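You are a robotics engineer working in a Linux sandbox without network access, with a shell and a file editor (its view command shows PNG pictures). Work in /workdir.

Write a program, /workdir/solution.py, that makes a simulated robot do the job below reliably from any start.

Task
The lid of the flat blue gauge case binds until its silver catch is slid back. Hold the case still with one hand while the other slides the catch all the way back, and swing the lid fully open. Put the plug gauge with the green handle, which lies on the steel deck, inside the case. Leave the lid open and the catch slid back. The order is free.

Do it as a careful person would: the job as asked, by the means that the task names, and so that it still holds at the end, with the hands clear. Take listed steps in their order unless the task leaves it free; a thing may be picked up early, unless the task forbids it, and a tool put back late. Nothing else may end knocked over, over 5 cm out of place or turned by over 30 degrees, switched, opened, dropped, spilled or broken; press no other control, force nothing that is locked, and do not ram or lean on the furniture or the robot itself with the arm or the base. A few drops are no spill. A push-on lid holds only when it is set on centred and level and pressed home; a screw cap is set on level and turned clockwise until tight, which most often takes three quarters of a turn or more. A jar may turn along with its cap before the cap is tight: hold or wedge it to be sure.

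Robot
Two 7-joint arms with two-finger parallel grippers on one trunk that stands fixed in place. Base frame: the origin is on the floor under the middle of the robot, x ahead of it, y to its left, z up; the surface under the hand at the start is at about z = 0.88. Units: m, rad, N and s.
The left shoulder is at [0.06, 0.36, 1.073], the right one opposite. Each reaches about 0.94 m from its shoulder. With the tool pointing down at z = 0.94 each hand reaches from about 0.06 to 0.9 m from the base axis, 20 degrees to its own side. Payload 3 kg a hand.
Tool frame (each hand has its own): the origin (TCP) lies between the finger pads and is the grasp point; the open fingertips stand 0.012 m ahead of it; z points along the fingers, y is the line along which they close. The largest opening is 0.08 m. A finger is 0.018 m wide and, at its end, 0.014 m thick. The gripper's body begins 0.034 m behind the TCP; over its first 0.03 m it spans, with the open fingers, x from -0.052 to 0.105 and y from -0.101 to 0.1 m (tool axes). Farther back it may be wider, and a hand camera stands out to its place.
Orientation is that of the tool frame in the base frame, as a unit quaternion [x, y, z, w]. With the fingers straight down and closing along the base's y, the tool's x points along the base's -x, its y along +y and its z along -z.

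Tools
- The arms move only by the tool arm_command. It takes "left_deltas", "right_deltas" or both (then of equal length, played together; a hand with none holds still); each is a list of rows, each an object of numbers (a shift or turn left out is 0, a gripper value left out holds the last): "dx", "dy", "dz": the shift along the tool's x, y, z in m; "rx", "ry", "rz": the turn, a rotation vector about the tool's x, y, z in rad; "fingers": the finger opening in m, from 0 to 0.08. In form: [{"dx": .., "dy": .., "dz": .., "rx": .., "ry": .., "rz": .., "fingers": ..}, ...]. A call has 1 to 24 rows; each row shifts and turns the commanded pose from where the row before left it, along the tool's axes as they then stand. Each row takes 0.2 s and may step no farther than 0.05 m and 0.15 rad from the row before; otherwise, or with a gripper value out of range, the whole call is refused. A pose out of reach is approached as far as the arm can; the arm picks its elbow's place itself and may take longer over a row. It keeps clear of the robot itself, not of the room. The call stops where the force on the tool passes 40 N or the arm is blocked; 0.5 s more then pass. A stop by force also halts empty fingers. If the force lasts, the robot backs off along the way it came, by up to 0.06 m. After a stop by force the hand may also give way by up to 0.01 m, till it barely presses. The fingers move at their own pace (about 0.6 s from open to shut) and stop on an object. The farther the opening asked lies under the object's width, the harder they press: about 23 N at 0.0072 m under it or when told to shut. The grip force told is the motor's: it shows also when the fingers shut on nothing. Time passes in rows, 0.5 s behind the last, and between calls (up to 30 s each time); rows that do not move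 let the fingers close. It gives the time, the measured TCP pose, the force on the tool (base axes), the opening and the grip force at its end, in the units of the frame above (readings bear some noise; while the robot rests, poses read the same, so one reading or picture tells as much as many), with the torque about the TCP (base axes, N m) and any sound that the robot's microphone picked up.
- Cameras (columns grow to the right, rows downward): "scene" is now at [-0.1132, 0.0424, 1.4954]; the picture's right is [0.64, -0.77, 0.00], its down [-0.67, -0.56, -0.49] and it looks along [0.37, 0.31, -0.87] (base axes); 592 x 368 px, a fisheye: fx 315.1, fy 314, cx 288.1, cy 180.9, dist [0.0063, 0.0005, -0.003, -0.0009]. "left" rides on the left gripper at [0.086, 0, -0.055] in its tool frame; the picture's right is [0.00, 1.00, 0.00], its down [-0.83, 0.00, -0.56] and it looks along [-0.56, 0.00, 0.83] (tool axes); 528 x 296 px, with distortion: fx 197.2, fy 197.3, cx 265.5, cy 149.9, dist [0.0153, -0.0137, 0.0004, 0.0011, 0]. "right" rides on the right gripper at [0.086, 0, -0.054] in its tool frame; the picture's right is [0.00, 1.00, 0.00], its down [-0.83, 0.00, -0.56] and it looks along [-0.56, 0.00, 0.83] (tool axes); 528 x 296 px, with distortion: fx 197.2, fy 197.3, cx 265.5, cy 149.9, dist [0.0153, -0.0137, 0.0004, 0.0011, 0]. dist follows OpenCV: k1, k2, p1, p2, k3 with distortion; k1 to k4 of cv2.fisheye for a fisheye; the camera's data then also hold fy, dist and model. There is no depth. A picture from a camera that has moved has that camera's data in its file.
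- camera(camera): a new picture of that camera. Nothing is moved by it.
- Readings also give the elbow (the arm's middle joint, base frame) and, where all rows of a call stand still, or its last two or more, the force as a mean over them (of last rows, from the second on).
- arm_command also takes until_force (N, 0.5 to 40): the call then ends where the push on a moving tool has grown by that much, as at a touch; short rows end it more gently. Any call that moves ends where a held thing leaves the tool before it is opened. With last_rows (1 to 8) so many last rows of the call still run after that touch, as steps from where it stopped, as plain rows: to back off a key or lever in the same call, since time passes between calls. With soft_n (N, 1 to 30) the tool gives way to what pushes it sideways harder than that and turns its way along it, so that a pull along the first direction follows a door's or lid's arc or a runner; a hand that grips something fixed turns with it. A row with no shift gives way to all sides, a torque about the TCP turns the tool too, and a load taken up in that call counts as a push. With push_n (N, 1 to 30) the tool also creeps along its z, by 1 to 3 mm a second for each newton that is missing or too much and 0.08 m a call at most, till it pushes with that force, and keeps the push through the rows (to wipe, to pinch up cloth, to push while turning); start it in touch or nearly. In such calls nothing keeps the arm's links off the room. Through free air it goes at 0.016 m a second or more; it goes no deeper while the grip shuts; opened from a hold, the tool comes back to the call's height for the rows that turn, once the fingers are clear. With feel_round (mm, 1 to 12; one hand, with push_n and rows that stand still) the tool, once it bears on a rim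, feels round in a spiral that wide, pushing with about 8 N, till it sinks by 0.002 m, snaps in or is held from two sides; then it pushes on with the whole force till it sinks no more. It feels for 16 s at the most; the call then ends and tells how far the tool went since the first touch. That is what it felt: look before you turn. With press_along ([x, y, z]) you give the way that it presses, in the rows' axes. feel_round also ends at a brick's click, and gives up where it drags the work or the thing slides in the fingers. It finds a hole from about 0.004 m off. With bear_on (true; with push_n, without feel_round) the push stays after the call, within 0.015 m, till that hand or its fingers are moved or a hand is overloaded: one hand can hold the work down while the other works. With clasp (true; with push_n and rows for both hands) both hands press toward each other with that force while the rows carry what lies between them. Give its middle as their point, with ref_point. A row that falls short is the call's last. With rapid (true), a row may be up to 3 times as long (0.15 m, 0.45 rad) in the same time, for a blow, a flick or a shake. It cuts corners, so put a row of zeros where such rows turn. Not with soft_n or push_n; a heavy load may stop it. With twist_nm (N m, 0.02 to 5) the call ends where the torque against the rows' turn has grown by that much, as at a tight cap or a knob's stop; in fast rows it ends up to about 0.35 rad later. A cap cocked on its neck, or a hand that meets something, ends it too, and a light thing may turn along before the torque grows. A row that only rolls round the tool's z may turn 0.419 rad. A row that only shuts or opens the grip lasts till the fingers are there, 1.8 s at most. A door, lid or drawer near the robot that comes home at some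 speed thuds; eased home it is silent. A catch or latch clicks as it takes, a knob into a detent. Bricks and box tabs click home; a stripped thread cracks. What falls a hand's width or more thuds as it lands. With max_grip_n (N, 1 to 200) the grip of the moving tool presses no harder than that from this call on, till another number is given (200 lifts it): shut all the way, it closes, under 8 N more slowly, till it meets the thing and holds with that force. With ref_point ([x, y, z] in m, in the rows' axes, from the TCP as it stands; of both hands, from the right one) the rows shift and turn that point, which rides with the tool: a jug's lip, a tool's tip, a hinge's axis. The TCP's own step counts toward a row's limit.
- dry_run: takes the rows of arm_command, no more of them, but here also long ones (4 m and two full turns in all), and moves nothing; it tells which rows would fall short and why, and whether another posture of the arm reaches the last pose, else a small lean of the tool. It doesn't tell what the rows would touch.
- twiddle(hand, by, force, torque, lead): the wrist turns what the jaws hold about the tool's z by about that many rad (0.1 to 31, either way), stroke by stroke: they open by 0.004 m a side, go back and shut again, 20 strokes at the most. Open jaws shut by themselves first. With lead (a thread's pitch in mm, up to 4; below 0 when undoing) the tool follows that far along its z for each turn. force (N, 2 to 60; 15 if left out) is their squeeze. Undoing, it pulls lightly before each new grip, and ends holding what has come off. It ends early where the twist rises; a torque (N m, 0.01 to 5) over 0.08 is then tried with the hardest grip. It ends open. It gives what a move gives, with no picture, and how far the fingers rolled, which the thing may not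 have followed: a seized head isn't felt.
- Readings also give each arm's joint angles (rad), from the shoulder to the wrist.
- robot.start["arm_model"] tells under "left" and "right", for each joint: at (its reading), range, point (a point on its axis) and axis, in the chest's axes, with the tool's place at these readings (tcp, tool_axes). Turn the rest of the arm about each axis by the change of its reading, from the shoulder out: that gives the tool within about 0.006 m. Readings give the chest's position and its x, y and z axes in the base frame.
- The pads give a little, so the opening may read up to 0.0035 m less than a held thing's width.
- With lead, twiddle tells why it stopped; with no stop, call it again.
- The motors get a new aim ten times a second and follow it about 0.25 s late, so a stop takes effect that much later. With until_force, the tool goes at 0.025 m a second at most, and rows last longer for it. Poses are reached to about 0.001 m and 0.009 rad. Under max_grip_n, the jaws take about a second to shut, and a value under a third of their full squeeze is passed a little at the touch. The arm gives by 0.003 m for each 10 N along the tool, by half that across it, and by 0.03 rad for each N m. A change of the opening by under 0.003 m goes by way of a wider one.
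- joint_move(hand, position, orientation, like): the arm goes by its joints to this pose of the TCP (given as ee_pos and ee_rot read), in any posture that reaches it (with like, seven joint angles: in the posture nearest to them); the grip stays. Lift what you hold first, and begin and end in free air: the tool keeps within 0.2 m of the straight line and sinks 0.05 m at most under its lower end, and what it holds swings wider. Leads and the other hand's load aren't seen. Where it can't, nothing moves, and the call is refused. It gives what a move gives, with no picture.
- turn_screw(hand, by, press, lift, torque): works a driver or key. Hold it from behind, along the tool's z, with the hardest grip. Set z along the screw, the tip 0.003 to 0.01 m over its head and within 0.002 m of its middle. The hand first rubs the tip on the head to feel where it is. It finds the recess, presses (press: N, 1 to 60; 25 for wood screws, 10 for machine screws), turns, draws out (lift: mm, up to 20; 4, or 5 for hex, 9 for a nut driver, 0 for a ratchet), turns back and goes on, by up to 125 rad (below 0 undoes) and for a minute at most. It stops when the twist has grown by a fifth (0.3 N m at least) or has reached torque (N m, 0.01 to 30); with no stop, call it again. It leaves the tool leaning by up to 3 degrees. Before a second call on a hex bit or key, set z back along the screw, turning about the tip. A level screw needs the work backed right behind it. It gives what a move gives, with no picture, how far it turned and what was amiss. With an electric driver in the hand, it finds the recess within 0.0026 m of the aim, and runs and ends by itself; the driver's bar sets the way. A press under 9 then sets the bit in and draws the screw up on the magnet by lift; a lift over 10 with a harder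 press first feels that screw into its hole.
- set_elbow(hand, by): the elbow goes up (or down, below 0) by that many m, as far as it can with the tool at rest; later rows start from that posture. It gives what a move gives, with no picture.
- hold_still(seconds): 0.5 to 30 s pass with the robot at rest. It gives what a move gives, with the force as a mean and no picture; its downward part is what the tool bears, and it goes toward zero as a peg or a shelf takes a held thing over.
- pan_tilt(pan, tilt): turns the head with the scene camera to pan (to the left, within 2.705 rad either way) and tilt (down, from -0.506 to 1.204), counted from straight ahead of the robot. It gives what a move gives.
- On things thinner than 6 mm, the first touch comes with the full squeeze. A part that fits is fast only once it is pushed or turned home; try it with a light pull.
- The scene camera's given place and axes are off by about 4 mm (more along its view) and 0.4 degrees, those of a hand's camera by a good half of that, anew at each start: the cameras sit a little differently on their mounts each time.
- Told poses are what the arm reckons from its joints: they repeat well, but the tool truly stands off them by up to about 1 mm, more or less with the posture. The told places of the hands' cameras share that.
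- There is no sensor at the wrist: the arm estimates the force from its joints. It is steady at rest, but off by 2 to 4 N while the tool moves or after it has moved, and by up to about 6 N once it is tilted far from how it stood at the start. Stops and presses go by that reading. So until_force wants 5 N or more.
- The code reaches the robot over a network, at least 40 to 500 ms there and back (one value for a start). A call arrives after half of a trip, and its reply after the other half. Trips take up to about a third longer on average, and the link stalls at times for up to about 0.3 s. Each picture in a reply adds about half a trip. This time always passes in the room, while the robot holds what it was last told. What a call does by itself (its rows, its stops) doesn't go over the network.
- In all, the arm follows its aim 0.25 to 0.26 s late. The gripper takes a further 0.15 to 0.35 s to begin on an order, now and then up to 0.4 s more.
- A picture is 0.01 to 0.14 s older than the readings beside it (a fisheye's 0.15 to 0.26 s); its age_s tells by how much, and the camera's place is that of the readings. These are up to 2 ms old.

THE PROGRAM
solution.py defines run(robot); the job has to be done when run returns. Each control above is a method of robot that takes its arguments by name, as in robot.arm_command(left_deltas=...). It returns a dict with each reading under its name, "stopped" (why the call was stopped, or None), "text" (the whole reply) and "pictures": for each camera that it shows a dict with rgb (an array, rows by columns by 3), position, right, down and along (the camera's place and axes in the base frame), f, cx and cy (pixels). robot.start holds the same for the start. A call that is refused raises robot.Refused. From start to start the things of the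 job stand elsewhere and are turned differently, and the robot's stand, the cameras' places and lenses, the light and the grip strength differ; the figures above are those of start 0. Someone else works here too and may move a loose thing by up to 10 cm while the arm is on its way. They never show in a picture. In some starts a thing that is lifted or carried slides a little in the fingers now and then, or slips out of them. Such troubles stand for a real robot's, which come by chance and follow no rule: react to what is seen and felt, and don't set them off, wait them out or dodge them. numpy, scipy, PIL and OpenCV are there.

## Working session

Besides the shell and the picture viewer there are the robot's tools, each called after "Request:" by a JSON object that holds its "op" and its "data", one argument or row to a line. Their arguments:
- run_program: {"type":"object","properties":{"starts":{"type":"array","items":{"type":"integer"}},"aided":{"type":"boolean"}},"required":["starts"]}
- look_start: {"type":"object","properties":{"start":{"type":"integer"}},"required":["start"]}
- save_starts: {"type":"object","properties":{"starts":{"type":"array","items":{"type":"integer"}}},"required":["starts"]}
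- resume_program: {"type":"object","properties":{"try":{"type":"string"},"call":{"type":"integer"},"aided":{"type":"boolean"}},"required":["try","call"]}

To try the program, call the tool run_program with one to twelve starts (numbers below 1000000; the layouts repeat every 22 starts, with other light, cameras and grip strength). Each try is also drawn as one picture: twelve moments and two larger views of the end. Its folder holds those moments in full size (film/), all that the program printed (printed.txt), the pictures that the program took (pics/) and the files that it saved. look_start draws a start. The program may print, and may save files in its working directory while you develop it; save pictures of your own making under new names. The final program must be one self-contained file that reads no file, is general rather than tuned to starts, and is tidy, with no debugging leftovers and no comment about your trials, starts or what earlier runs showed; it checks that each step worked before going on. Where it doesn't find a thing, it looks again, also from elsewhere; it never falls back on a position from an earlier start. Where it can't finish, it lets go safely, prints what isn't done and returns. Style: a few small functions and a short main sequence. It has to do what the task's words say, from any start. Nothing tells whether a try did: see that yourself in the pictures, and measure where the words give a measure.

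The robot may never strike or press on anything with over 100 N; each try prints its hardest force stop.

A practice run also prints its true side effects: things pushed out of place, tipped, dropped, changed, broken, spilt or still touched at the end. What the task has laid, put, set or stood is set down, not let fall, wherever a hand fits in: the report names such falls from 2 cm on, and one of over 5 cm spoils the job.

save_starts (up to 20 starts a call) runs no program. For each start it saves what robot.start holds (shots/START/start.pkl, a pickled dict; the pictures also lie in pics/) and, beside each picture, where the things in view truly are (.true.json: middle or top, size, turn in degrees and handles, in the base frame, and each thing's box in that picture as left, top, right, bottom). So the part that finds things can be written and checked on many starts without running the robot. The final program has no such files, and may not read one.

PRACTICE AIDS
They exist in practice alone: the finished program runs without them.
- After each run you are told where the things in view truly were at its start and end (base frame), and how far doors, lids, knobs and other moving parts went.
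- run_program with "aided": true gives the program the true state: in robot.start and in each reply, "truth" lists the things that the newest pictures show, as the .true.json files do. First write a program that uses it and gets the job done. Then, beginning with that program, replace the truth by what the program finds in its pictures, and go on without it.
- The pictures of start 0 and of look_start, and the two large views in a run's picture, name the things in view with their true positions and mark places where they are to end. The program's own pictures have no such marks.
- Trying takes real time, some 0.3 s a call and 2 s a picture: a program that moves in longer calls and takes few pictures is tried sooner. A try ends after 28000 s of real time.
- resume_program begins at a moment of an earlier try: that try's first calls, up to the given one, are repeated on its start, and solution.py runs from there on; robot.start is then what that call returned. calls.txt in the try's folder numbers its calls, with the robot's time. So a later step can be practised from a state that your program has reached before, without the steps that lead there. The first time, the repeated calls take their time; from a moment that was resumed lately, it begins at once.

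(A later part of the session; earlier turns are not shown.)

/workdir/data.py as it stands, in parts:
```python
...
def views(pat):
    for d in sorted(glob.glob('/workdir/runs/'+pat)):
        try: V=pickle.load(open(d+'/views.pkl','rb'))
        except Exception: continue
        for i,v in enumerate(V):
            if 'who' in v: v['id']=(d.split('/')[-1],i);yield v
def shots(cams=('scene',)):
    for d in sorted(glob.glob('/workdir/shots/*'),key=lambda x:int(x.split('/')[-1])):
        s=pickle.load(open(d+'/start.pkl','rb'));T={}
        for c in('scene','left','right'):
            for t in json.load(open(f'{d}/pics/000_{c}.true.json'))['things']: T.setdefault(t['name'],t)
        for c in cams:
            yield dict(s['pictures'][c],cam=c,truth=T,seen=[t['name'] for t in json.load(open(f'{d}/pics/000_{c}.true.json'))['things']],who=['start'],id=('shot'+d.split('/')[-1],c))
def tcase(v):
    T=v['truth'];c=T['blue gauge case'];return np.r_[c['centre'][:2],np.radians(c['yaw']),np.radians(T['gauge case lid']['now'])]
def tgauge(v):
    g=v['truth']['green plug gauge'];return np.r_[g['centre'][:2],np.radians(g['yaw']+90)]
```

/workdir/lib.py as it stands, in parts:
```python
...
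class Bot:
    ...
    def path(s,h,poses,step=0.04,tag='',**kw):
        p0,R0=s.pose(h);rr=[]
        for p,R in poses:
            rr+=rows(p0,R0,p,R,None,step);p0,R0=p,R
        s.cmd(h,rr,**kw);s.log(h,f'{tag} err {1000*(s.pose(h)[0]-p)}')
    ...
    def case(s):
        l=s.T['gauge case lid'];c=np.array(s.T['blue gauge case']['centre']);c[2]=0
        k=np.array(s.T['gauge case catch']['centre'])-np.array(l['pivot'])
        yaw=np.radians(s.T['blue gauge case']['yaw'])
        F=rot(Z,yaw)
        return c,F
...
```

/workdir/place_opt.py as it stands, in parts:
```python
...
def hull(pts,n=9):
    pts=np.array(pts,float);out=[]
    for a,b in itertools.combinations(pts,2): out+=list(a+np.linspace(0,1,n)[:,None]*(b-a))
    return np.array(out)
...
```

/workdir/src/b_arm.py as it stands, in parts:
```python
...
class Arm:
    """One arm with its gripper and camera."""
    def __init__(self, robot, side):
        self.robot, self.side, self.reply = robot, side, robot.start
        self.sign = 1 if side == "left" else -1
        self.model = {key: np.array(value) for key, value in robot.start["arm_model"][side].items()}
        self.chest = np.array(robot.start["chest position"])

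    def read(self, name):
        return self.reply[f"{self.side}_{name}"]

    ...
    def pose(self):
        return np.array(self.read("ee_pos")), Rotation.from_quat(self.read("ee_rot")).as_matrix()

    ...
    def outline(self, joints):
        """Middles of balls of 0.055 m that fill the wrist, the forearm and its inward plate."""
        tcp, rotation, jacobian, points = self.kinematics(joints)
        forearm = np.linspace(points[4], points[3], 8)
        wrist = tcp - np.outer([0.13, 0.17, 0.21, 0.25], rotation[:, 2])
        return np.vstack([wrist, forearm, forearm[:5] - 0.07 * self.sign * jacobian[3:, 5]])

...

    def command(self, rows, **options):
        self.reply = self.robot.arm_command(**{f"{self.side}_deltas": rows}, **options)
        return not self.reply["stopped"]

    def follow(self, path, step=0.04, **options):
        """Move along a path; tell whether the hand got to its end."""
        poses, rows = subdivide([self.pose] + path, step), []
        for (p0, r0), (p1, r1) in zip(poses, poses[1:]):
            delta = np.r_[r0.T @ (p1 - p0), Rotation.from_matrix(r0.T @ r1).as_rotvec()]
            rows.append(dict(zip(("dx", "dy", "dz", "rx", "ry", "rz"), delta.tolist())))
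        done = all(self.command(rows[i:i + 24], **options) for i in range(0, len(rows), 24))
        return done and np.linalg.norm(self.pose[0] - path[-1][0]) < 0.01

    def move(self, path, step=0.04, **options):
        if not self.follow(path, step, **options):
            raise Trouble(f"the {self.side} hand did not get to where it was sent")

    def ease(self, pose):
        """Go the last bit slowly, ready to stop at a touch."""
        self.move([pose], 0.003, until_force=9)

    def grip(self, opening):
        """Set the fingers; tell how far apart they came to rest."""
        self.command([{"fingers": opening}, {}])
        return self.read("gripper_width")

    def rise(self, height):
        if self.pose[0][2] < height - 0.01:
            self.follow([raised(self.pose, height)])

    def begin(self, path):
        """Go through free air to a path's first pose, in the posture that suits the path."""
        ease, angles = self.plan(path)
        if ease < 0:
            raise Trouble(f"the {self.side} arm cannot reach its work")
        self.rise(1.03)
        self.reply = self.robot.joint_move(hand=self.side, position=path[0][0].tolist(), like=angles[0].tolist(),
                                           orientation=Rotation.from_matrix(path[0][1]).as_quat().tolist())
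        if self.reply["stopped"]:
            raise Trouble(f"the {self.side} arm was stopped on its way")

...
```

View /workdir/pics/v.png

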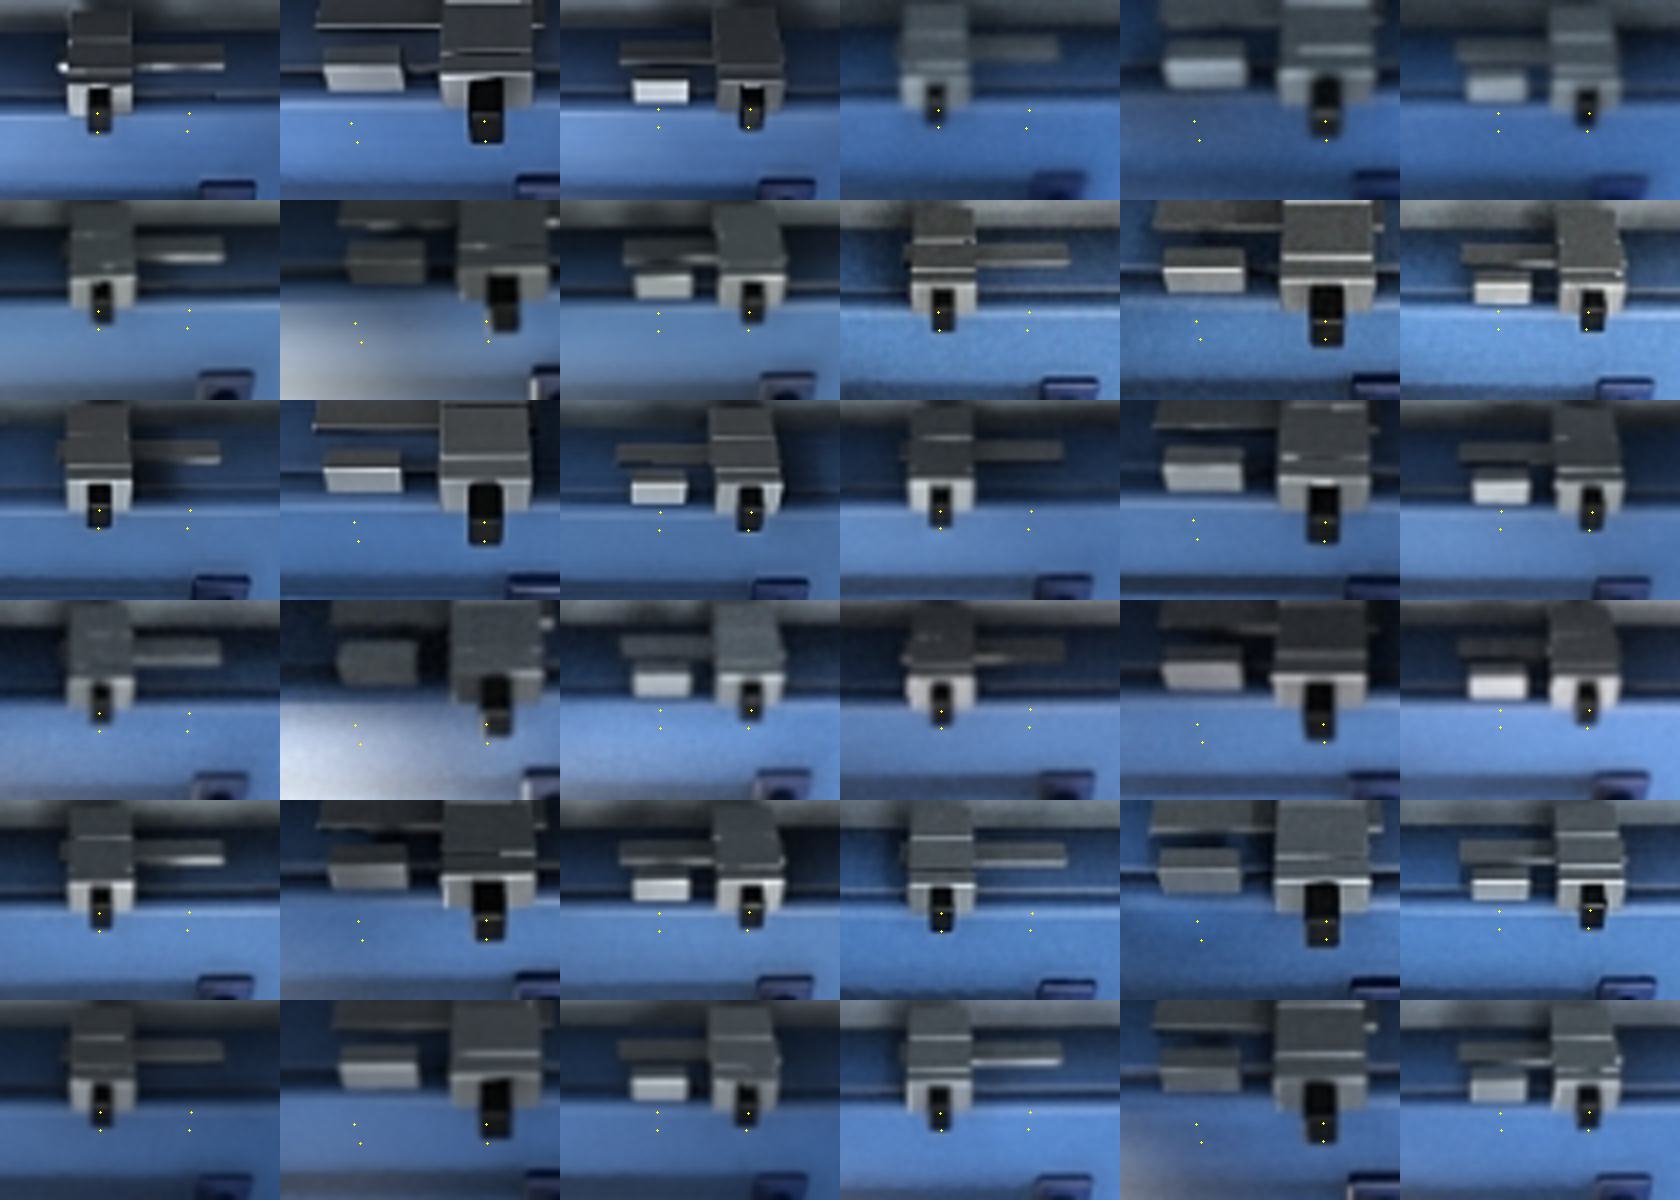

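```bash
cd /workdir && mkdir -p old && cp -r src old/src1 && cat > src/a_head.py <<'E'
"""Slide the gauge case's catch back, swing its lid open and lay the green plug gauge inside.

A place is (x, y, heading). The case's heading points from its hinge to its catch, and a fourth
number is its lid's angle. The gauge's place is its handle's middle, heading for its tip.
A pose is (position, rotation matrix) of a tool, and a path is a list of poses.
"""
from itertools import permutations, product

import cv2
import numpy as np
from scipy.optimize import minimize
from scipy.spatial.distance import cdist
from scipy.spatial.transform import Rotation

UP = np.array([0.0, 0.0, 1.0])
DECK, RAIL = 0.88, 0.894        # heights of the steel deck and of the rail between it and the belt
DEPTH = 0.285                   # the deck, from its near edge to the rail
RIM, TOP = 0.908, 0.918         # heights of the case's rim and of its shut lid
HINGE, CATCH = -0.065, 0.069    # how far these lie ahead of the case's middle
TRAVEL = 0.022                  # the catch's way, to the case's right
OPEN = np.radians(105)          # the lid's stop
TIP = 0.012                     # fingertips, ahead of the TCP
CARRY, HOVER = 0.94, 1.1        # heights of the TCP for carrying and for looking
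MARGIN = 0.004                  # least room between a hand and what it passes


class Trouble(Exception):
    """A step did not work out."""


# ---------------------------------------------------------------- geometry

def turn(axes, angles):
    return Rotation.from_euler(axes, angles).as_matrix()


def lattice(xs, ys, zs):
    return np.stack(np.meshgrid(xs, ys, zs, indexing="ij"), axis=-1).reshape(-1, 3)


def at(place, points):
    """Base coordinates of points given ahead of and to the left of a place, and by height."""
    return np.asarray(points) @ turn("z", place[2]).T + [place[0], place[1], 0]


def on_lid(points, angle):
    """Where points of the shut lid are once it has swung by the angle."""
    hinge = np.array([HINGE, 0, RIM])
    return (np.asarray(points) - hinge) @ turn("y", angle) + hinge


def aim(heading, lean=0.0, roll=0.0):
    """Fingers down, the hand leaning toward the heading, its camera that way but for the roll."""
    return turn("ZYZ", [heading, lean, roll]) @ np.diag([1.0, -1.0, -1.0])


def raised(pose, height):
    return np.r_[pose[0][:2], height], pose[1]


def shifted(pose, shift):
    return pose[0] + shift, pose[1]


def backed(pose, distance):
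    return shifted(pose, -distance * pose[1][:, 2])


def subdivide(path, step):
    """The path with poses put in, so that none is more than a row from the one before."""
    poses = [path[0]]
    for (p0, r0), (p1, r1) in zip(path, path[1:]):
        spin = Rotation.from_matrix(r0.T @ r1).as_rotvec()
        count = int(max(np.linalg.norm(p1 - p0) / step, np.linalg.norm(spin) / 0.14)) + 1
        poses += [(p0 + k * (p1 - p0), r0 @ Rotation.from_rotvec(k * spin).as_matrix())
                  for k in np.arange(1, count + 1) / count]
    return poses


E
cat > src/c_vis.py <<'E'
# ---------------------------------------------------------------- seeing

BASE = lattice((-0.063, 0.063), (-0.081, 0.081), (DECK + 0.002, RIM))
LID = lattice((-0.0635, 0.0615), (-0.0805, 0.0805), (RIM, TOP - 0.001))
LABEL = lattice((-0.056, -0.013), (-0.076, -0.036), TOP)
HANDLE = lattice((-0.0275, 0.0275), (-0.006, 0.006), (DECK + 0.005, DECK + 0.012))


class View:
    """A new picture, balanced on its greys, with its camera's geometry."""

    def __init__(self, picture):
        self.picture, self.is_head = picture, picture["model"] == "fisheye"
        self.above_fingers = slice(None if self.is_head else int(picture["cy"] + 0.25 * picture["fy"]))
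        rgb = cv2.GaussianBlur(picture["rgb"].astype(np.float32), (0, 0), 0.7) + 8
        tints = np.log(rgb[(rgb.min(2) > 50) & (rgb.max(2) < 255)][::9])
        tints, cast = tints - tints.mean(1, keepdims=True), np.zeros(3, np.float32)
        for _ in range(4):
            off = np.linalg.norm(tints - cast, axis=1)
            cast = np.median(tints[off <= np.quantile(off, 0.4)], axis=0)
        red, green, blue = np.moveaxis(np.log(rgb) - cast, 2, 0)
        blue = np.where(rgb[..., 2] > 250, np.maximum(blue, 2 * green - red), blue)    # overexposed
        self.light = green
        self.blue = np.clip(np.minimum(blue - red, 2 * (blue - green)), 0, 0.5)
        self.green = np.clip(green - np.maximum(red, blue), 0, 0.5)
        self.red = np.clip(red - np.maximum(green, blue) - 0.2, 0, 0.5)

    def pixels(self, points):
        camera = self.picture
        x, y, z = np.array([camera["right"], camera["down"], camera["along"]]) @ (points - camera["position"]).T
        k, radius = camera["dist"], np.hypot(x, y) + 1e-9
        angle = np.arctan2(radius, z)
        if self.is_head:
            bent = angle * np.polyval([k[3], k[2], k[1], k[0], 1], angle ** 2)
        else:
            slope = np.tan(np.minimum(angle, 1.4))
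            bent = slope * np.polyval([k[4], k[1], k[0], 1], np.minimum(slope ** 2, 2))
        return np.c_[camera["cx"] + camera["f"] * bent * x / radius, camera["cy"] + camera["fy"] * bent * y / radius]

    def sample(self, colour, place, xs, ys, height):
        """A colour's strength on a level grid about a place."""
        pixels = self.pixels(at(place, lattice(xs, ys, height))).reshape(len(xs), len(ys), 2)
        return cv2.remap(colour, np.float32(pixels), None, cv2.INTER_LINEAR)

    def blobs(self, colour, height):
        """The x and y of the points of each spot of a colour, taken to lie at a height over the bench."""
        xs, ys = np.arange(0.25, 0.85, 0.002), np.arange(-0.65, 0.85, 0.002)
        mask = self.sample(colour, (0, 0, 0), xs, ys, height) > 0.2
        _, labels, stats, _ = cv2.connectedComponentsWithStats(np.uint8(mask))
        points = np.float32(lattice(xs, ys, height)[:, :2])
        return [points[labels.ravel() == i] for i in np.flatnonzero(stats[:, cv2.CC_STAT_AREA] > 40) if i]

    def sketch(self, patches):
        """Convex patches (corners, 1 to draw or 0 to wipe out) as this camera would show them."""
        mask = np.zeros(self.light.shape, np.uint8)
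        for corners, shade in patches:
            cv2.fillConvexPoly(mask, cv2.convexHull(np.int32(16 * self.pixels(corners))), 255 * shade, cv2.LINE_AA, 4)
        return np.float32(mask) / 255

    def fit(self, colour, patches, guess, steps, blurs):
        """The place near a guess where a thing's patches best cover a colour, and how well (up to 1)."""
        steps = np.diag(steps)[np.nonzero(steps)]
        simplex = np.eye(len(steps) + 1, len(steps), -1)
        for blur in blurs:
            contrast = colour - cv2.GaussianBlur(colour, (0, 0), blur)
            best = minimize(lambda move: -np.vdot(self.sketch(patches(guess + move @ steps)), contrast), simplex[0],
                            method="Nelder-Mead", options={"initial_simplex": simplex, "xatol": 0.03, "fatol": np.inf})
            guess, steps = guess + best.x @ steps, steps / 2
        mask, colour = self.sketch(patches(guess))[self.above_fingers], colour[self.above_fingers]
        near = cv2.GaussianBlur(mask, (0, 0), 2 * blurs[-1]) > 0.01
        return guess, np.corrcoef(mask[near], colour[near])[0, 1] if colour[near].any() else 0.0


def best_of(fits, least):
    return max([(None, least)] + fits, key=lambda fit: fit[1])[0]


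def case_patches(case):
    patches = [(at(case, BASE), 1), (at(case, on_lid(LID, case[3])), 1)]
    return patches if case[3] > 0.2 else patches + [(at(case, LABEL), 0)]


def fit_case(view, guess, swing=0.0):
    return view.fit(view.blue, case_patches, guess, [0.02, 0.02, 0.2, swing], (10, 3) if view.is_head else (40, 14, 5))


def find_case(view, last):
    """The case, shut and anywhere or about as it was last seen; None if nothing blue has its shape."""
    guesses = [] if last is None else [last + [x, y, 0, 0] for x, y in product((-0.06, 0, 0.06), repeat=2)]
    for blob in view.blobs(view.blue, RIM):
        middle, size, angle = cv2.minAreaRect(blob)
        if min(size) > 0.1:
            guesses += [np.r_[middle, np.radians(angle + quarter), 0] for quarter in (0, 90, 180, 270)]
    return best_of([fit_case(view, guess) for guess in guesses], 0.8)


def find_catch(view, case):
    """How far back the catch's dark tab stands."""
    ways = np.linspace(-0.004, TRAVEL + 0.004, 61)
    light = view.sample(view.light, case, (0.067, 0.0695, 0.072), -ways, TOP + 0.008).mean(0)
    return ways[light <= 0.7 * light.min() + 0.3 * np.median(light)].mean()


def find_gauge(view):
    """The gauge, by its green handle; its tip is at the end where round steel makes stripes of light."""
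    fits = []
    for blob in view.blobs(view.green, DECK + 0.007):
        middle, size, angle = cv2.minAreaRect(blob)
        if 0.035 < max(size) < 0.09 and min(size) < 0.035:
            guess = np.r_[middle, np.radians(angle + 90 * (size[1] > size[0]))]
            fits.append(view.fit(view.green, lambda place: [(at(place, HANDLE), 1)], guess, [0.004, 0.004, 0.1], (4,)))
    gauge = best_of(fits, 0.65)
    if gauge is None:
        return None
    tip = np.linspace(0.035, 0.048, 10), np.linspace(-0.007, 0.007, 15), DECK + 0.008
    return max(gauge, gauge + [0, 0, np.pi], key=lambda place: view.sample(view.light, place, *tip).mean(0).std())


def find_rail(view):
    """The x of the rail's near face, from the green belt behind it."""
    edges = [np.quantile(blob[:, 0], 0.01) for blob in view.blobs(view.green, RAIL) if len(blob) > 3000]
    return min(edges) - 0.055 if edges else None


def find_panel(view):
    """The y of the control panel's side, from its red stop button at the deck's left end."""
    buttons = [blob.mean(0) for blob in view.blobs(view.red, 0.965)]
    return min((y - 0.065 for x, y in buttons if x < 0.6 and y > 0.55), default=None)


E
cat > src/d_job.py <<'E'
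# ---------------------------------------------------------------- the hands' ways

HAND = np.array([                                           # boxes in the tool frame
    [(-0.009, -0.029, -0.005), (0.009, 0.029, TIP)],        # fingertips
    [(-0.011, -0.04, -0.034), (0.011, 0.04, -0.005)],       # fingers
    [(-0.022, -0.101, -0.11), (0.022, 0.101, -0.034)],      # body
    [(-0.052, -0.02, -0.11), (0.11, 0.02, -0.04)],          # camera and mounts
    [(-0.05, -0.05, -0.3), (0.05, 0.05, -0.1)],             # wrist
    [(-0.04, -0.008, 0.0), (0.04, 0.008, 0.014)]])          # gauge, if held


def obstacles(case, rail, panel):
    """Points on the case's rim, catch and lid, on the rail and on the panel."""
    xs, ys = np.linspace(-0.063, 0.063, 15), np.linspace(-0.081, 0.081, 19)
    parts = [lattice(xs, ys[::18], RIM), lattice(xs[::14], ys, RIM), lattice((0.064, 0.074), -TRAVEL, 0.928),
             on_lid(lattice(np.r_[xs, 0.07], ys, (RIM, TOP + 0.012)), case[3])]
    return np.vstack([at(case, np.vstack(parts)), lattice(rail, np.arange(-0.6, 0.8, 0.008), RAIL),
                      lattice(np.arange(rail - DEPTH, rail, 0.01), panel, (0.9, 0.93, 0.96))])


def is_clear(path, points, boxes=HAND):
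    """Whether the hand's boxes keep off the points all along a path."""
    for position, rotation in subdivide(path, 0.01):
        local = ((points - position) @ rotation)[:, None]
        if np.linalg.norm(local - np.clip(local, boxes[:, 0], boxes[:, 1]), axis=2).min() < MARGIN:
            return False
    return True


def fingertips(point, rotation):
    """The pose that puts the shut fingers' lowest edge at a point's height, their middle over it."""
    drop = np.abs(rotation[2, :2]) @ [0.009, 0.014]
    return point + drop * UP - TIP * rotation[:, 2], rotation


def hold_path(case, side):
    """Down onto the back of the lid, leaning away from the catch and, if asked, to one side."""
    touch = fingertips(at(case, [-0.038, -0.04 * side, TOP]), aim(case[2] + np.pi + 0.8 * side, 0.55, -0.8 * side))
    return [raised(touch, 1.05), touch]


def catch_path(case, travel=0.0):
    """Down around the catch's tab, leaning away from the case, and along to a little past its stop."""
    grasp, past = (fingertips(at(case, [CATCH, -way, TOP + 0.002]), aim(case[2], 0.3)) for way in (travel, TRAVEL + 0.007))
    return [backed(grasp, 0.11), grasp, past]


def lid_path(case, roll):
    """One slanted finger pad goes under the lid's tongue, carries it up and pushes the lid home."""
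    rotation = aim(case[2], 0.56, roll)
    to_tcp = -0.035 * aim(case[2], 0.56)[:, 0] - TIP * rotation[:, 2]
    swing = []
    for angle in np.linspace(0, 111, 19):
        edge = [np.interp(angle, [0, 30, 58, 75], [0.0642, 0.0611, 0.06, 0.05]), 0.003,
                np.interp(angle, [0, 30, 58], [RIM - 0.0046, RIM - 0.0012, RIM])]
        swing.append((at(case, on_lid(edge, np.radians(angle)) - [0.002, 0, 0]) + to_tcp, rotation))
    before = shifted(swing[0], 0.015 * turn("z", case[2])[:, 0])
    return [raised(before, 1.05), before] + swing


def pick_path(gauge, flip):
    """Down around the gauge's middle and up again to carry it."""
    pick = at(gauge, [0.0125, 0, DECK + TIP + 0.002]), aim(gauge[2] + flip)
    return [raised(pick, HOVER), pick, raised(pick, CARRY)]


def lay_path(case, side):
    """Down into the case, aslant behind the red gauge, where the hand clears the open lid."""
    lay = at(case, [-0.01, 0.04 * side, DECK + TIP + 0.005]), aim(case[2] + 0.54 * side)
    return [raised(lay, CARRY), lay]


def routes(lifted, arrived, case):
    """Ways to carry the gauge, low ones first: straight, in from a side, round the lid, over it."""
    yield []
    for side in (1, -1):
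        yield [(at(case, [0.03, 0.2 * side, CARRY]), arrived[1])]
    for side in (1, -1):
        yield [(at(case, [x, 0.145 * side, CARRY]), aim(case[2] + side * np.pi / 2)) for x in (-0.21, 0.03)]
    yield [raised(lifted, 1.06), raised(arrived, 1.06)]


def is_inside(gauge, case):
    ends = (at(gauge, [[-0.0275, 0, 0], [0.04, 0, 0]]) - at(case, [0, 0, 0])) @ turn("z", case[2])
    return (np.abs(ends[:, :2]) < [0.062, 0.081]).all()


E
cat > tp.py <<'E'
from data import *
import types,time,sys
exec(open('src/b_arm.py').read());exec(open('src/d_job.py').read().split('# ---------------------------------------------------------------- the job')[0])
st=pickle.load(open('shots/20/start.pkl','rb'));rob=types.SimpleNamespace(start=st)
ARMS=Arm(rob,'left'),Arm(rob,'right')
def L():
    out=[]
    for v in list(shots())[:22]:
        T=v['truth'];c=tcase(v);g=tgauge(v);g=np.r_[at(g,[-0.0125,0,0])[:2],g[2]];c[3]=OPEN
        i=len(out)
        t=T.get('empty graphite tray')
        if not t:
            t=next(views(f'018_start{i}'),{'truth':{}})['truth'].get('empty graphite tray')
        t=t['centre'] if t else [0.768,-0.22]
        out.append((c,g,t[0]-0.132,t[1]+0.795))
    return out
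def plan(c,g,rail,panel):
    P=obstacles(c,rail,panel);res=[]
    for flip,side in product((0,np.pi),(1,-1)):
        pick,lay=pick_path(g,flip),lay_path(c,side)
        if not is_clear(pick,P): res.append('pick');continue
        r={}
        for k,via in enumerate(routes(pick[-1],lay[0],c)):
            if all(rail-DEPTH+0.02<p[0]<rail for p,_ in via) and is_clear([pick[-1]]+via+lay[:1],P):
                for a in ARMS:
                    if a.side[0] not in r:
                        e=a.plan(pick+via+lay)[0]
                        if e>=0: r[a.side[0]]=(k,round(float(e),2))
        res.append(r)
    return res
if __name__=='__main__':
    for i,(c,g,rail,panel) in enumerate(L()):
        t=time.time();print(i,round(rail,3),round(panel,3),plan(c,g,rail,panel),round(time.time()-t,1))
E
sed -i 's/itertools\.//g' src/b_arm.py; python tp.py
```

```text
0 0.636 0.625 [{'l': (5, 0.26)}, {'l': (5, 0.47)}, {}, {}] 0.3
1 0.636 0.675 ['pick', 'pick', 'pick', 'pick'] 0.0
2 0.636 0.575 ['pick', 'pick', 'pick', 'pick'] 0.0
3 0.586 0.575 [{'l': (5, 0.5), 'r': (5, 0.5)}, {'l': (5, 0.5)}, {'l': (5, 0.5)}, {'l': (5, 0.5)}] 0.3
4 0.636 0.575 ['pick', 'pick', 'pick', 'pick'] 0.0
5 0.686 0.625 ['pick', 'pick', {'l': (2, 0.5)}, {}] 0.3
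6 0.686 0.675 [{'l': (5, 0.5)}, {'l': (0, 0.5)}, {'l': (5, 0.5), 'r': (5, 0.5)}, {'l': (0, 0.5), 'r': (0, 0.45)}] 0.3
7 0.636 0.575 ['pick', 'pick', 'pick', 'pick'] 0.0
8 0.636 0.675 ['pick', 'pick', 'pick', 'pick'] 0.0
9 0.636 0.575 [{'l': (2, 0.26), 'r': (2, 0.3)}, {'l': (2, 0.26), 'r': (2, 0.35)}, {'l': (2, 0.38)}, {'l': (2, 0.38)}] 0.5
10 0.586 0.675 [{'l': (0, 0.5)}, {'l': (0, 0.5)}, {'l': (0, 0.5), 'r': (0, 0.24)}, {'l': (0, 0.5), 'r': (0, 0.5)}] 0.4
11 0.686 0.675 [{'l': (0, 0.41)}, {'l': (5, 0.41)}, {'l': (5, 0.41), 'r': (5, 0.5)}, {'l': (5, 0.41)}] 0.4
12 0.636 0.575 [{}, {}, {'r': (2, 0.19)}, {'r': (0, 0.34)}] 0.9
13 0.636 0.575 [{'r': (0, 0.5)}, {'r': (1, 0.46)}, {'l': (0, 0.5), 'r': (0, 0.11)}, {'l': (0, 0.5), 'r': (0, 0.11)}] 0.4
14 0.586 0.575 [{'l': (0, 0.09), 'r': (0, 0.26)}, {}, {'l': (0, 0.37)}, {'l': (5, 0.37)}] 0.5
15 0.636 0.575 [{'r': (2, 0.33)}, {'l': (2, 0.5)}, {'r': (2, 0.33)}, {'l': (2, 0.5), 'r': (2, 0.33)}] 0.6
16 0.586 0.675 [{'r': (0, 0.45)}, {'r': (0, 0.49)}, {'l': (0, 0.5), 'r': (0, 0.06)}, {'l': (0, 0.5), 'r': (0, 0.06)}] 0.5
17 0.636 0.575 [{'l': (4, 0.47), 'r': (4, 0.04)}, {'l': (4, 0.5), 'r': (4, 0.04)}, {'l': (4, 0.08), 'r': (5, 0.5)}, {'l': (4, 0.08), 'r': (5, 0.5)}] 0.5
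18 0.586 0.625 [{'l': (5, 0.5), 'r': (5, 0.3)}, {'l': (5, 0.5)}, {'l': (5, 0.5)}, {'l': (5, 0.5), 'r': (5, 0.09)}] 0.3
19 0.636 0.575 [{'l': (0, 0.22)}, {'l': (0, 0.22)}, {'r': (0, 0.28)}, {'r': (1, 0.17)}] 0.9
20 0.586 0.575 [{'r': (2, 0.43)}, {'r': (2, 0.5)}, {'l': (0, 0.5), 'r': (0, 0.4)}, {'l': (0, 0.5), 'r': (0, 0.45)}] 0.4
21 0.636 0.625 [{'r': (0, 0.42)}, {}, {}, {}] 0.5
```

```bash
cd /workdir && python - <<'E'
s=open('src/d_job.py').read()
s=s.replace('''    yield [raised(lifted, 1.06), raised(arrived, 1.06)]
''','''    yield [raised(lifted, 0.952), raised(arrived, 0.952)]
    yield [raised(lifted, 1.06), raised(arrived, 1.06)]
    yield [raised(lifted, 1.06), raised((lifted[0], aim(np.pi)), 1.06), raised(arrived, 1.06)]
''')
open('src/d_job.py','w').write(s)
s=open('tp.py').read()
s=s.replace("""        t=t['centre'] if t else [0.768,-0.22]
""","""        if not t:
            e=next(views(f'018_start{i}'),{'truth':{}})['truth'].get('belt emergency stop')
            t=e and {'centre':[e['centre'][0]+0.313,e['centre'][1]-0.86]}
            print(i,t)
        t=t['centre'] if t else [0.768,-0.22]
""")
open('tp.py','w').write(s)
E
cat > tp2.py <<'E'
from tp import *
from collections import Counter
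rng=np.random.default_rng(0);C=Counter()
for i,(c,g,rail,panel) in enumerate(L()):
    out=[]
    for k in range(9):
        while True:
            h=g+np.r_[rng.uniform(-.08,.08,2),rng.normal(0,0.25)]*(k>0)
            e=at(h,[[-0.0275,0,0],[0.0525,0,0]])
            rel=(e-at(c,[0,0,0]))@turn('z',c[2])
            if k==0 or (e[:,0].max()<rail-0.007 and e[:,0].min()>rail-DEPTH and e[:,1].max()<panel-0.007 and not (np.abs(rel[:,:2])<[0.08,0.09]).all(1).any()): break
        r=plan(c,h,rail,panel)
        ks=[v[0] for x in r if x!='pick' for v in x.values()]
        o=min(ks) if ks else 'pick' if all(x=='pick' for x in r) else 'none'
        out.append(o);C[o]+=1
    print(i,out)
print(C)
E
python tp2.py
```

```text
2 {'centre': [0.8180000000000001, -0.21999999999999997]}
4 {'centre': [0.8180000000000001, -0.21999999999999997]}
7 {'centre': [0.8180000000000001, -0.17000000000000004]}
9 {'centre': [0.768, -0.17000000000000004]}
12 {'centre': [0.768, -0.17000000000000004]}
13 None
0 [6, 6, 6, 6, 6, 6, 6, 6, 6]
1 ['pick', 0, 0, 0, 0, 0, 0, 0, 0]
2 [4, 4, 4, 4, 4, 4, 4, 4, 4]
3 [5, 'pick', 0, 'pick', 0, 5, 0, 0, 5]
4 [0, 0, 0, 0, 0, 0, 0, 0, 0]
5 [2, 0, 0, 0, 0, 'pick', 2, 0, 0]
6 [0, 0, 0, 0, 0, 0, 0, 0, 5]
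7 [0, 0, 'pick', 0, 0, 0, 0, 0, 0]
8 ['pick', 'pick', 'pick', 'pick', 'pick', 0, 'pick', 'pick', 'pick']
9 [2, 0, 2, 0, 0, 0, 0, 2, 0]
10 [0, 0, 0, 0, 0, 0, 0, 0, 0]
11 [0, 0, 0, 0, 5, 0, 0, 5, 5]
12 [0, 0, 0, 0, 0, 0, 0, 0, 0]
13 [0, 0, 0, 0, 0, 0, 0, 0, 0]
14 [0, 0, 0, 0, 0, 0, 0, 0, 0]
15 [2, 2, 2, 2, 2, 2, 2, 0, 2]
16 [0, 0, 'pick', 'pick', 'pick', 0, 0, 0, 0]
17 [4, 4, 0, 4, 4, 4, 4, 4, 0]
18 [5, 5, 'pick', 5, 0, 0, 0, 'pick', 0]
19 [0, 0, 0, 0, 0, 0, 0, 0, 0]
20 [0, 0, 2, 0, 0, 0, 0, 0, 0]
21 [0, 0, 0, 0, 0, 0, 0, 0, 0]
Counter({0: 131, 'pick': 18, 4: 16, 2: 14, 5: 10, 6: 9})
```

```bash
cd /workdir && python - <<'E'
s=open('src/b_arm.py').read()
s=s[:s.index('    def command(self')]+'''    def command(self, rows, **options):
        self.reply = self.robot.arm_command(**{f"{self.side}_deltas": rows}, **options)
        return not self.reply["stopped"]

    def follow(self, path, step=0.04, **options):
        """Move along a path; tell whether the hand got to its end."""
        poses, rows = subdivide([self.pose] + path, step), []
        for (p0, r0), (p1, r1) in zip(poses, poses[1:]):
            delta = np.r_[r0.T @ (p1 - p0), Rotation.from_matrix(r0.T @ r1).as_rotvec()]
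            rows.append(dict(zip(("dx", "dy", "dz", "rx", "ry", "rz"), delta.tolist())))
        done = all(self.command(rows[i:i + 24], **options) for i in range(0, len(rows), 24))
        return done and np.linalg.norm(self.pose[0] - path[-1][0]) < 0.01

    def move(self, path, step=0.04):
        check(self.follow(path, step), f"the {self.side} hand did not get to where it was sent")

    def ease(self, pose):
        """Go the last bit slowly, ready to stop at a touch; tell whether the way was free."""
        return self.follow([pose], 0.003, until_force=9)

    def pressing(self, force):
        """The options that make a call press straight down."""
        return {"push_n": force, "press_along": (-self.pose[1][2]).tolist()}

    def grip(self, opening):
        """Set the fingers; tell how far apart they came to rest."""
        self.command([{"fingers": opening}, {}])
        return self.read("gripper_width")

    def withdraw(self):
        """Back the hand out of its work and up into free air."""
        if self.pose[0][2] < 1.02:
            self.follow([backed(self.pose, 0.1)])
        if self.pose[0][2] < HOVER - 0.02:
            self.follow([raised(self.pose, HOVER)])

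    def begin(self, path):
        """Go through free air to a path's first pose, in the posture that suits the path."""
        ease, angles = self.plan(path)
        check(ease >= 0, f"the {self.side} arm cannot reach its work")
        self.withdraw()
        self.reply = self.robot.joint_move(hand=self.side, position=path[0][0].tolist(), like=angles[0].tolist(),
                                           orientation=Rotation.from_matrix(path[0][1]).as_quat().tolist())
        check(not self.reply["stopped"], f"the {self.side} arm was stopped on its way")

    def park(self):
        position = np.array([0.34, 0.55 * self.sign, 1.22])
        if np.linalg.norm(self.pose[0] - position) > 0.01:
            self.begin([(position, aim(np.pi + 0.5 * self.sign))])

    def look(self):
        return View(self.robot.camera(camera=self.side)["pictures"][self.side])


'''
open('src/b_arm.py','w').write(s)
s=open('src/a_head.py').read()
s=s.replace('''    """A step did not work out."""

''','''    """A step did not work out."""


def check(condition, complaint):
    if not condition:
        raise Trouble(complaint)

''').replace("0.94, 1.1  ","0.94, 1.12 ")
open('src/a_head.py','w').write(s)
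s=open('src/d_job.py').read()
s=s.replace('''    yield [raised(lifted, 0.952), raised(arrived, 0.952)]
    yield [raised(lifted, 1.06), raised(arrived, 1.06)]
    yield [raised(lifted, 1.06), raised((lifted[0], aim(np.pi)), 1.06), raised(arrived, 1.06)]
''','''    for height in (0.952, 1.06):
        yield [raised(lifted, height), raised(arrived, height)]
''').replace("round the lid, over it.","round the lid, over the catch or lid.")
old=s[s.index('def pick_path'):s.index('def lay_path')]
s=s.replace(old,'''def pull_path(gauge, rotation, shift):
    """Shut fingers down onto the gauge's handle and along the deck."""
    press = fingertips(at(gauge, [0.008, 0, DECK + 0.014]), rotation)
    return [raised(backed(press, 0.07), HOVER), backed(press, 0.07), press, shifted(press, shift)]


def pick_path(gauge, heading):
    """Down around the gauge's middle, the hand along it and nearest to a heading, and up again."""
    pick = at(gauge, [0.0125, 0, DECK + TIP + 0.002]), aim(gauge[2] + np.pi * round((heading - gauge[2]) / np.pi))
    return [raised(pick, HOVER), pick, raised(pick, CARRY)]


''')
s=s.replace('''def obstacles(case, rail, panel):
    """Points on the case's rim, catch and lid, on the rail and on the panel."""''','''def obstacles(case, rail, panel):
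    """Points on the case's rim, catch and open lid, on the rail and on the panel."""''').replace("(RIM, TOP + 0.012)), case[3])]","(RIM, TOP + 0.012)), OPEN)]")
s+='''# ---------------------------------------------------------------- choosing

def plan_catch(arms, case):
    """Which arm holds, from which side, and which one slides, with room between their wrists."""
    options = []
    for (holder, slider), side in product(permutations(arms), (0, 1, -1)):
        hold_ease, holding = holder.plan(hold_path(case, side))
        slide_ease, sliding = slider.plan(catch_path(case))
        if min(hold_ease, slide_ease) >= 0:
            room = cdist(holder.outline(holding[-1]), np.vstack([slider.outline(q) for q in sliding])).min() - 0.11
            options.append((min(hold_ease, slide_ease, 6 * room) + room, holder, side, slider))
    check(options, "the case is out of reach of both hands together")
    return max(options, key=lambda option: option[0])[1:]


def plan_carry(arms, headings, gauge, case, walls):
    """The arm, the hand's heading, the side of the case and the path to take the gauge there, or None."""
    points, options = obstacles(case, *walls), []
    for heading, side in product(headings, (1, -1)):
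        pick, lay = pick_path(gauge, heading), lay_path(case, side)
        for rank, via in enumerate(routes(pick[-1], lay[0], case)):
            over_deck = all(0 < walls[0] - position[0] < DEPTH - 0.02 for position, _ in via)
            if over_deck and is_clear(pick + via + lay[:1], points):
                options += [(rank, arm, heading, side, pick + via + lay) for arm in arms]
    eases = [(arm.plan(path)[0], rank, arm, heading, side, path) for rank, arm, heading, side, path in options]
    best = max(eases, key=lambda option: (option[0] >= 0, min(option[0], 0.3) - 0.05 * option[1]), default=(-1,))
    return best[2:] if best[0] >= 0 else None


def plan_pull(arms, gauge, case, walls):
    """The arm, its rotation and the shift that bring the gauge farthest into the open."""
    points = obstacles(case, *walls)

    def openness(shift):
        end = at(gauge, [0.0125, 0, 0]) + shift
        room = min(cdist([end[:2]], points[:, :2]).min(), 2 * (end[0] - walls[0] + DEPTH - 0.02), 0.12)
        return room - 0.1 * np.linalg.norm(shift) - 0.05 * np.linalg.norm(end[:2] - case[:2])

    compass = np.arange(12) * np.pi / 6
    shifts = sorted((length * turn("z", way)[:, 0] for way in compass for length in (0.03, 0.06, 0.09)), key=openness)
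    for shift, lean, heading in product(shifts[:-13:-1], (0, 0.5), gauge[2] + compass):
        path = pull_path(gauge, aim(heading, lean), shift)
        if is_clear(path, points, HAND[:-1]):
            for arm in arms:
                if arm.plan(path)[0] > 0.1:
                    return arm, aim(heading, lean), shift
    raise Trouble("no hand can get at the gauge")


# ---------------------------------------------------------------- the job

class Job:
    """The steps of the job, and what has last been seen of the case, the gauge and the walls about them."""

    def __init__(self, robot):
        self.robot, self.arms = robot, [Arm(robot, "left"), Arm(robot, "right")]
        self.case = self.gauge = self.walls = None

    def clear_hands(self):
        for arm in self.arms:
            arm.withdraw()
        for arm in self.arms:
            arm.park()

    def views(self):
        """Pictures of the deck, from the head and then from the hands."""
        for pan in (0.1, 0.6, -0.4):
            self.robot.pan_tilt(pan=pan, tilt=0.85)
            yield View(self.robot.camera(camera="scene")["pictures"]["scene"])
        for arm, y in product(self.arms, (0.4, 0.1)):
            self.clear_hands()
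            arm.begin([(np.array([0.5, y * arm.sign, 1.2]), aim(np.pi))])
            yield arm.look()

    def survey(self):
        self.clear_hands()
        finders = {"case": lambda view: find_case(view, self.case), "gauge": find_gauge, "rail": find_rail,
                   "panel": find_panel}
        found = {}
        for view in self.views():
            found.update({name: place for name, find in finders.items()
                          if name not in found and (place := find(view)) is not None})
            if len(found) == len(finders):
                break
        self.clear_hands()
        check(len(found) == len(finders), "not found: " + ", ".join(finders.keys() - found.keys()))
        self.case, self.gauge, self.walls = found["case"], found["gauge"], np.array([found["rail"], found["panel"]])

    def see_case(self, arm, swing=0.0):
        view = arm.look()
        case, match = fit_case(view, self.case, swing)
        check(match > 0.55 and np.linalg.norm(case[:2] - self.case[:2]) < 0.035, "the case is not where it was")
        self.case = case
        return view

    def see_gauge(self, arm):
        gauge = find_gauge(arm.look())
        check(gauge is not None and np.linalg.norm(gauge[:2] - self.gauge[:2]) < 0.035, "the gauge is not where it was")
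        self.walls += gauge[:2] - self.gauge[:2]
        self.gauge = gauge

    def hold_case(self, arm, side):
        arm.grip(0)
        arm.begin(hold_path(self.case, side))
        self.see_case(arm)
        arm.move([raised(hold_path(self.case, side)[1], 0.98)])
        self.see_case(arm)
        touch = hold_path(self.case, side)[1]
        arm.move([shifted(touch, 0.015 * UP)])
        arm.ease(touch)
        arm.command([{}] * 6, bear_on=True, **arm.pressing(18))
        check(abs(arm.pose[0][2] - touch[0][2]) < 0.012 and arm.read("force")[2] > 9, "the case is not held")

    def slide_catch(self):
        holder, side, slider = plan_catch(self.arms, self.case)
        self.hold_case(holder, side)
        slider.grip(0.025)
        slider.begin(catch_path(self.case))
        view = self.see_case(slider)
        hover, grasp, past = catch_path(self.case, min(find_catch(view, self.case) + 0.002, TRAVEL))
        slider.move([backed(grasp, 0.02)])
        check(slider.ease(grasp), "something is in the way at the catch")
        if slider.grip(0) > 0.002:
            slider.follow([past], 0.0015, until_force=9)
        slider.grip(0.025)
        slider.move([backed(slider.pose, 0.04), hover])
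        view = self.see_case(slider)
        check(find_catch(view, self.case) > TRAVEL - 0.002, "the catch is not all the way back")

    def pull_gauge(self):
        """Draw the gauge out of a tight spot under the fingertips."""
        self.clear_hands()
        arm, rotation, shift = plan_pull(self.arms, self.gauge, self.case, self.walls)
        arm.grip(0)
        arm.begin(pull_path(self.gauge, rotation, shift))
        self.see_gauge(arm)
        arm.move(pull_path(self.gauge, rotation, shift)[1:2])
        self.see_gauge(arm)
        press = pull_path(self.gauge, rotation, shift)[2]
        arm.move([backed(press, 0.025)])
        arm.ease(press)
        arm.command([{}] * 3, **arm.pressing(8))
        arm.follow([shifted(arm.pose, shift)], 0.005, **arm.pressing(8))

    def free_gauge(self):
        """See to it that the gauge can be picked up with the lid open; tell how."""
        for _ in range(3):
            plan = plan_carry(self.arms, self.gauge[2] + np.array([0, np.pi]), self.gauge, self.case, self.walls)
            if plan:
                return plan
            self.pull_gauge()
            self.survey()
        raise Trouble("the gauge stays in a tight spot")

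    def open_lid(self):
        arm, roll = max(product(self.arms, (np.pi / 2, -np.pi / 2)),
                        key=lambda way: way[0].plan(lid_path(self.case, way[1]))[0])
        arm.grip(0.07)
        arm.begin(lid_path(self.case, roll))
        self.see_case(arm)
        arm.move([raised(lid_path(self.case, roll)[1], 0.975)])
        self.see_case(arm)
        _, before, under, *swing = lid_path(self.case, roll)
        arm.move([shifted(before, 0.012 * UP)])
        check(arm.ease(before), "something is in the way before the lid")
        arm.move([under], 0.004)
        self.case[3] = OPEN
        arm.move(swing)
        clear = shifted(swing[-1], 0.012 * turn("z", self.case[2])[:, 0])
        arm.move([clear], 0.003)
        arm.move([backed(clear, 0.07), raised(before, HOVER)])
        self.see_case(arm, swing=0.2)
        check(abs(self.case[3] - OPEN) < 0.07, "the lid is not fully open")

    def grasp_gauge(self):
        """Take the gauge by its middle; tell the arm and the path on into the case."""
        arm, heading, side, path = self.free_gauge()
        arm.grip(0.03)
        arm.begin([raised(path[-1], HOVER)])
        self.see_case(arm)
        arm.begin(path)
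        self.see_gauge(arm)
        arm.move([raised(pick_path(self.gauge, heading)[1], 1.0)])
        self.see_gauge(arm)
        plan = plan_carry([arm], [heading], self.gauge, self.case, self.walls)
        if plan:
            _, pick, *carry = plan[-1]
            arm.move([raised(pick, 0.92)])
        if not plan or not arm.ease(pick):
            self.pull_gauge()
            raise Trouble("the gauge lay in a tight spot")
        check(0.008 < arm.grip(0) < 0.018, "the fingers missed the gauge")
        return arm, pick, carry

    def stow_gauge(self):
        if is_inside(self.gauge, self.case):
            return
        arm, pick, (*carry, lay) = self.grasp_gauge()
        try:
            arm.move(carry, 0.02)
            arm.move([raised(lay, 0.928)])
            arm.ease(lay)
            if arm.pose[0][2] > lay[0][2] + 0.011:
                arm.move(carry[::-1], 0.02)
                raise Trouble("the gauge did not go down into the case")
        finally:
            if arm.read("gripper_width") > 0.005 and arm.pose[0][2] > lay[0][2] + 0.011:
                arm.ease(raised(arm.pose, pick[0][2]))
            arm.grip(0.02)
        arm.withdraw()
        self.see_case(arm)
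        gauge = find_gauge(arm.look())
        check(gauge is not None and is_inside(gauge, self.case), "the gauge is not seen in the case")

    def attempt(self, step):
        """Look over the deck and do a step, afresh if it goes wrong; tell whether it is done."""
        for _ in range(4):
            try:
                self.survey()
                step()
                return True
            except (Trouble, self.robot.Refused) as trouble:
                print(f"{step.__name__}: {trouble}")
        return False


def run(robot):
    job = Job(robot)
    steps = [job.slide_catch, job.free_gauge, job.open_lid, job.stow_gauge]
    while steps and job.attempt(steps[0]):
        steps.pop(0)
    job.clear_hands()
    print("Not done: " + ", ".join(step.__name__ for step in steps) if steps else "Done.")


'''
open('src/d_job.py','w').write(s)
E
cat > src/dev_wrap.py <<'E'
# ---- development wrapper
import pickle as _pickle, sys as _sys, traceback as _tb, time as _time
_run = run
_VIEWS = []
TR = {}
def _who():
    return [x.name for x in _tb.extract_stack()[:-2] if x.filename.endswith('solution.py') and x.name not in ('run', 'command', '<genexpr>', 'attempt', 'follow', 'look')]
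class _Spy:
    def __init__(s, robot):
        s._r = robot; s.start = robot.start; s.Refused = robot.Refused; s.n = 0; s.t = 0
        s._truth(robot.start)
    def _truth(s, r):
        for t in r.get('truth', []): TR[t['name']] = t
    def __getattr__(s, name):
        f = getattr(s._r, name)
        def call(**kw):
            s.n += 1
            who = _who()
            try: r = f(**kw)
            except s._r.Refused as e:
                print(s.n, name, 'REFUSED', e); raise
            s._truth(r)
            if name == 'camera':
                T = {t['name']: t for t in r.get('truth', [])}
                _VIEWS.append(dict(r['pictures'][kw['camera']], cam=kw['camera'], truth=dict(TR), seen=list(T), who=who, n=s.n))
                c, k, l, g, d = (T.get(x) for x in ('blue gauge case', 'gauge case catch', 'gauge case lid', 'green plug gauge', 'red plug gauge'))
                print(s.n, 'PIC', len(_VIEWS) - 1, kw['camera'], '/'.join(who), *(['case', c['centre'], c['yaw'], c['tilt']] if c else []), *(['catch', k['now']] if k else []), *(['lid', l['now']] if l else []), *(['green', g['centre'], g['yaw'] + 90, g['tilt']] if g else []))
            else:
                h = kw.get('hand') or ('left' if 'left_deltas' in kw else 'right')
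                extra = [l[-60:] for l in r['text'].split('\n') if 'heard' in l or 'reach' in l]
                print(s.n, r['time_s'], name[:5], h[0], '/'.join(who), r[h + '_ee_pos'], 'F', r[h + '_force'], 'w', r[h + '_gripper_width'], r[h + '_grasp_force'], ('STOP ' + r['stopped'][:90]) if r['stopped'] else '', *extra)
            return r
        return call
def _show(name, fmt):
    f = globals()[name]
    def g(*a, **k):
        t = _time.process_time(); r = f(*a, **k)
        if not (name == 'fit_case' and 'find_case' in _who()): print('#  ', name, None if r is None else fmt(r), f'{_time.process_time() - t:.1f}s')
        return r
    globals()[name] = g
_pl = lambda c: [round(float(x), 4) for x in c[:2]] + [round(float(x), 1) for x in (np.degrees(c[2:]) + 180) % 360 - 180]
_show('find_case', _pl); _show('fit_case', lambda r: (_pl(r[0]), round(float(r[1]), 2)))
_show('find_gauge', lambda g: _pl(np.r_[at(g, [0.0125, 0, 0])[:2], g[2]]))
for _n in ('find_catch', 'find_rail', 'find_panel'): _show(_n, lambda x: round(float(x), 4))
_show('plan_catch', lambda r: (r[0].side, r[1])); _show('plan_pull', lambda r: (r[0].side, r[1].round(2).tolist(), r[2].round(3).tolist()))
_show('plan_carry', lambda r: (r[0].side, round(float(np.degrees(r[1]))), r[2], [p.round(3).tolist() for p, _ in r[3][2:-1]]))
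def run(robot):
    out = _sys.stdout
    _sys.stdout = open('log.txt', 'w', buffering=1)
    try: _run(_Spy(robot))
    finally:
        _pickle.dump(_VIEWS, open('views.pkl', 'wb'))
        _sys.stdout = out
        print(''.join(l for l in open('log.txt') if l[0] not in '0123456789#' or ('STOP' in l and 'as much as' not in l) or 'heard' in l or 'REFUSED' in l or 'plan_pull' in l)[:1500])
E
cat > src/build.sh <<'E'
#!/bin/bash
cd /workdir/src
if [ "$1" = final ]; then cat a_head.py c_vis.py b_arm.py d_job.py | sed -e :a -e '/^\n*$/{$d;N;ba' -e '}' > ../solution.py
else cat a_head.py c_vis.py b_arm.py d_job.py dev_wrap.py > ../solution.py; fi
python3 -c "import ast;ast.parse(open('../solution.py').read())"
E
src/build.sh; python -m pyflakes solution.py 2>&1 | head; cat > tv8.py <<'E'
from data import *
import sys
for v in views(sys.argv[1]):
    if v['id'][1]!=0: continue
    V=View(v);T=v['truth'];e=T.get('belt emergency stop');t=T.get('empty graphite tray')
    rail=e['centre'][0]+0.181 if e else t['centre'][0]-0.132;panel=e['centre'][1]-0.065 if e else t['centre'][1]+0.795
    g=find_gauge(V);tg=tgauge(v);d=g[:2]-at(tg,[-0.0125,0,0])[:2];c=find_case(V,None)
    print(v['id'],((c-tcase(v))[:2]*1000).round(),(d*1000).round(),round((find_rail(V)-rail-d[0])*1000,1),round((find_panel(V)-panel-d[1])*1000,1))
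E
python tv8.py '018*'
```

```text
python3.13: No module named pyflakes
('018_start0', 0) [-0.  2.] [-1.  2.] -3.7 -3.3
('018_start10', 0) [ 4. -4.] [ 7. -4.] -7.8 -3.0
('018_start11', 0) [-8. -1.] [-5. -0.] -11.6 -12.0
('018_start12', 0) [10. -3.] [3. 2.] -8.3 -6.7
('018_start15', 0) [4. 4.] [6. 6.] -8.6 -3.4
('018_start2', 0) [4. 4.] [9. 9.] -9.7 5.6
('018_start3', 0) [19. -4.] [20.  0.] -5.3 1.0
('018_start4', 0) [ 0. -5.] [-2. -3.] -6.6 -6.0
('018_start5', 0) [10.  3.] [10. 11.] -0.9 -1.3
('018_start6', 0) [5. 8.] [7. 9.] -8.1 0.6
('018_start7', 0) [11.  3.] [12.  5.] -2.8 -7.1
('018_start9', 0) [-6.  7.] [-6.  7.] -7.2 -6.3
```

```bash
cd /workdir && sed -i 's/min(edges) - 0.055/min(edges) - 0.049/; s/y - 0.065 for x, y/y - 0.062 for x, y/' src/c_vis.py && src/build.sh
```

```text
(no output)
```

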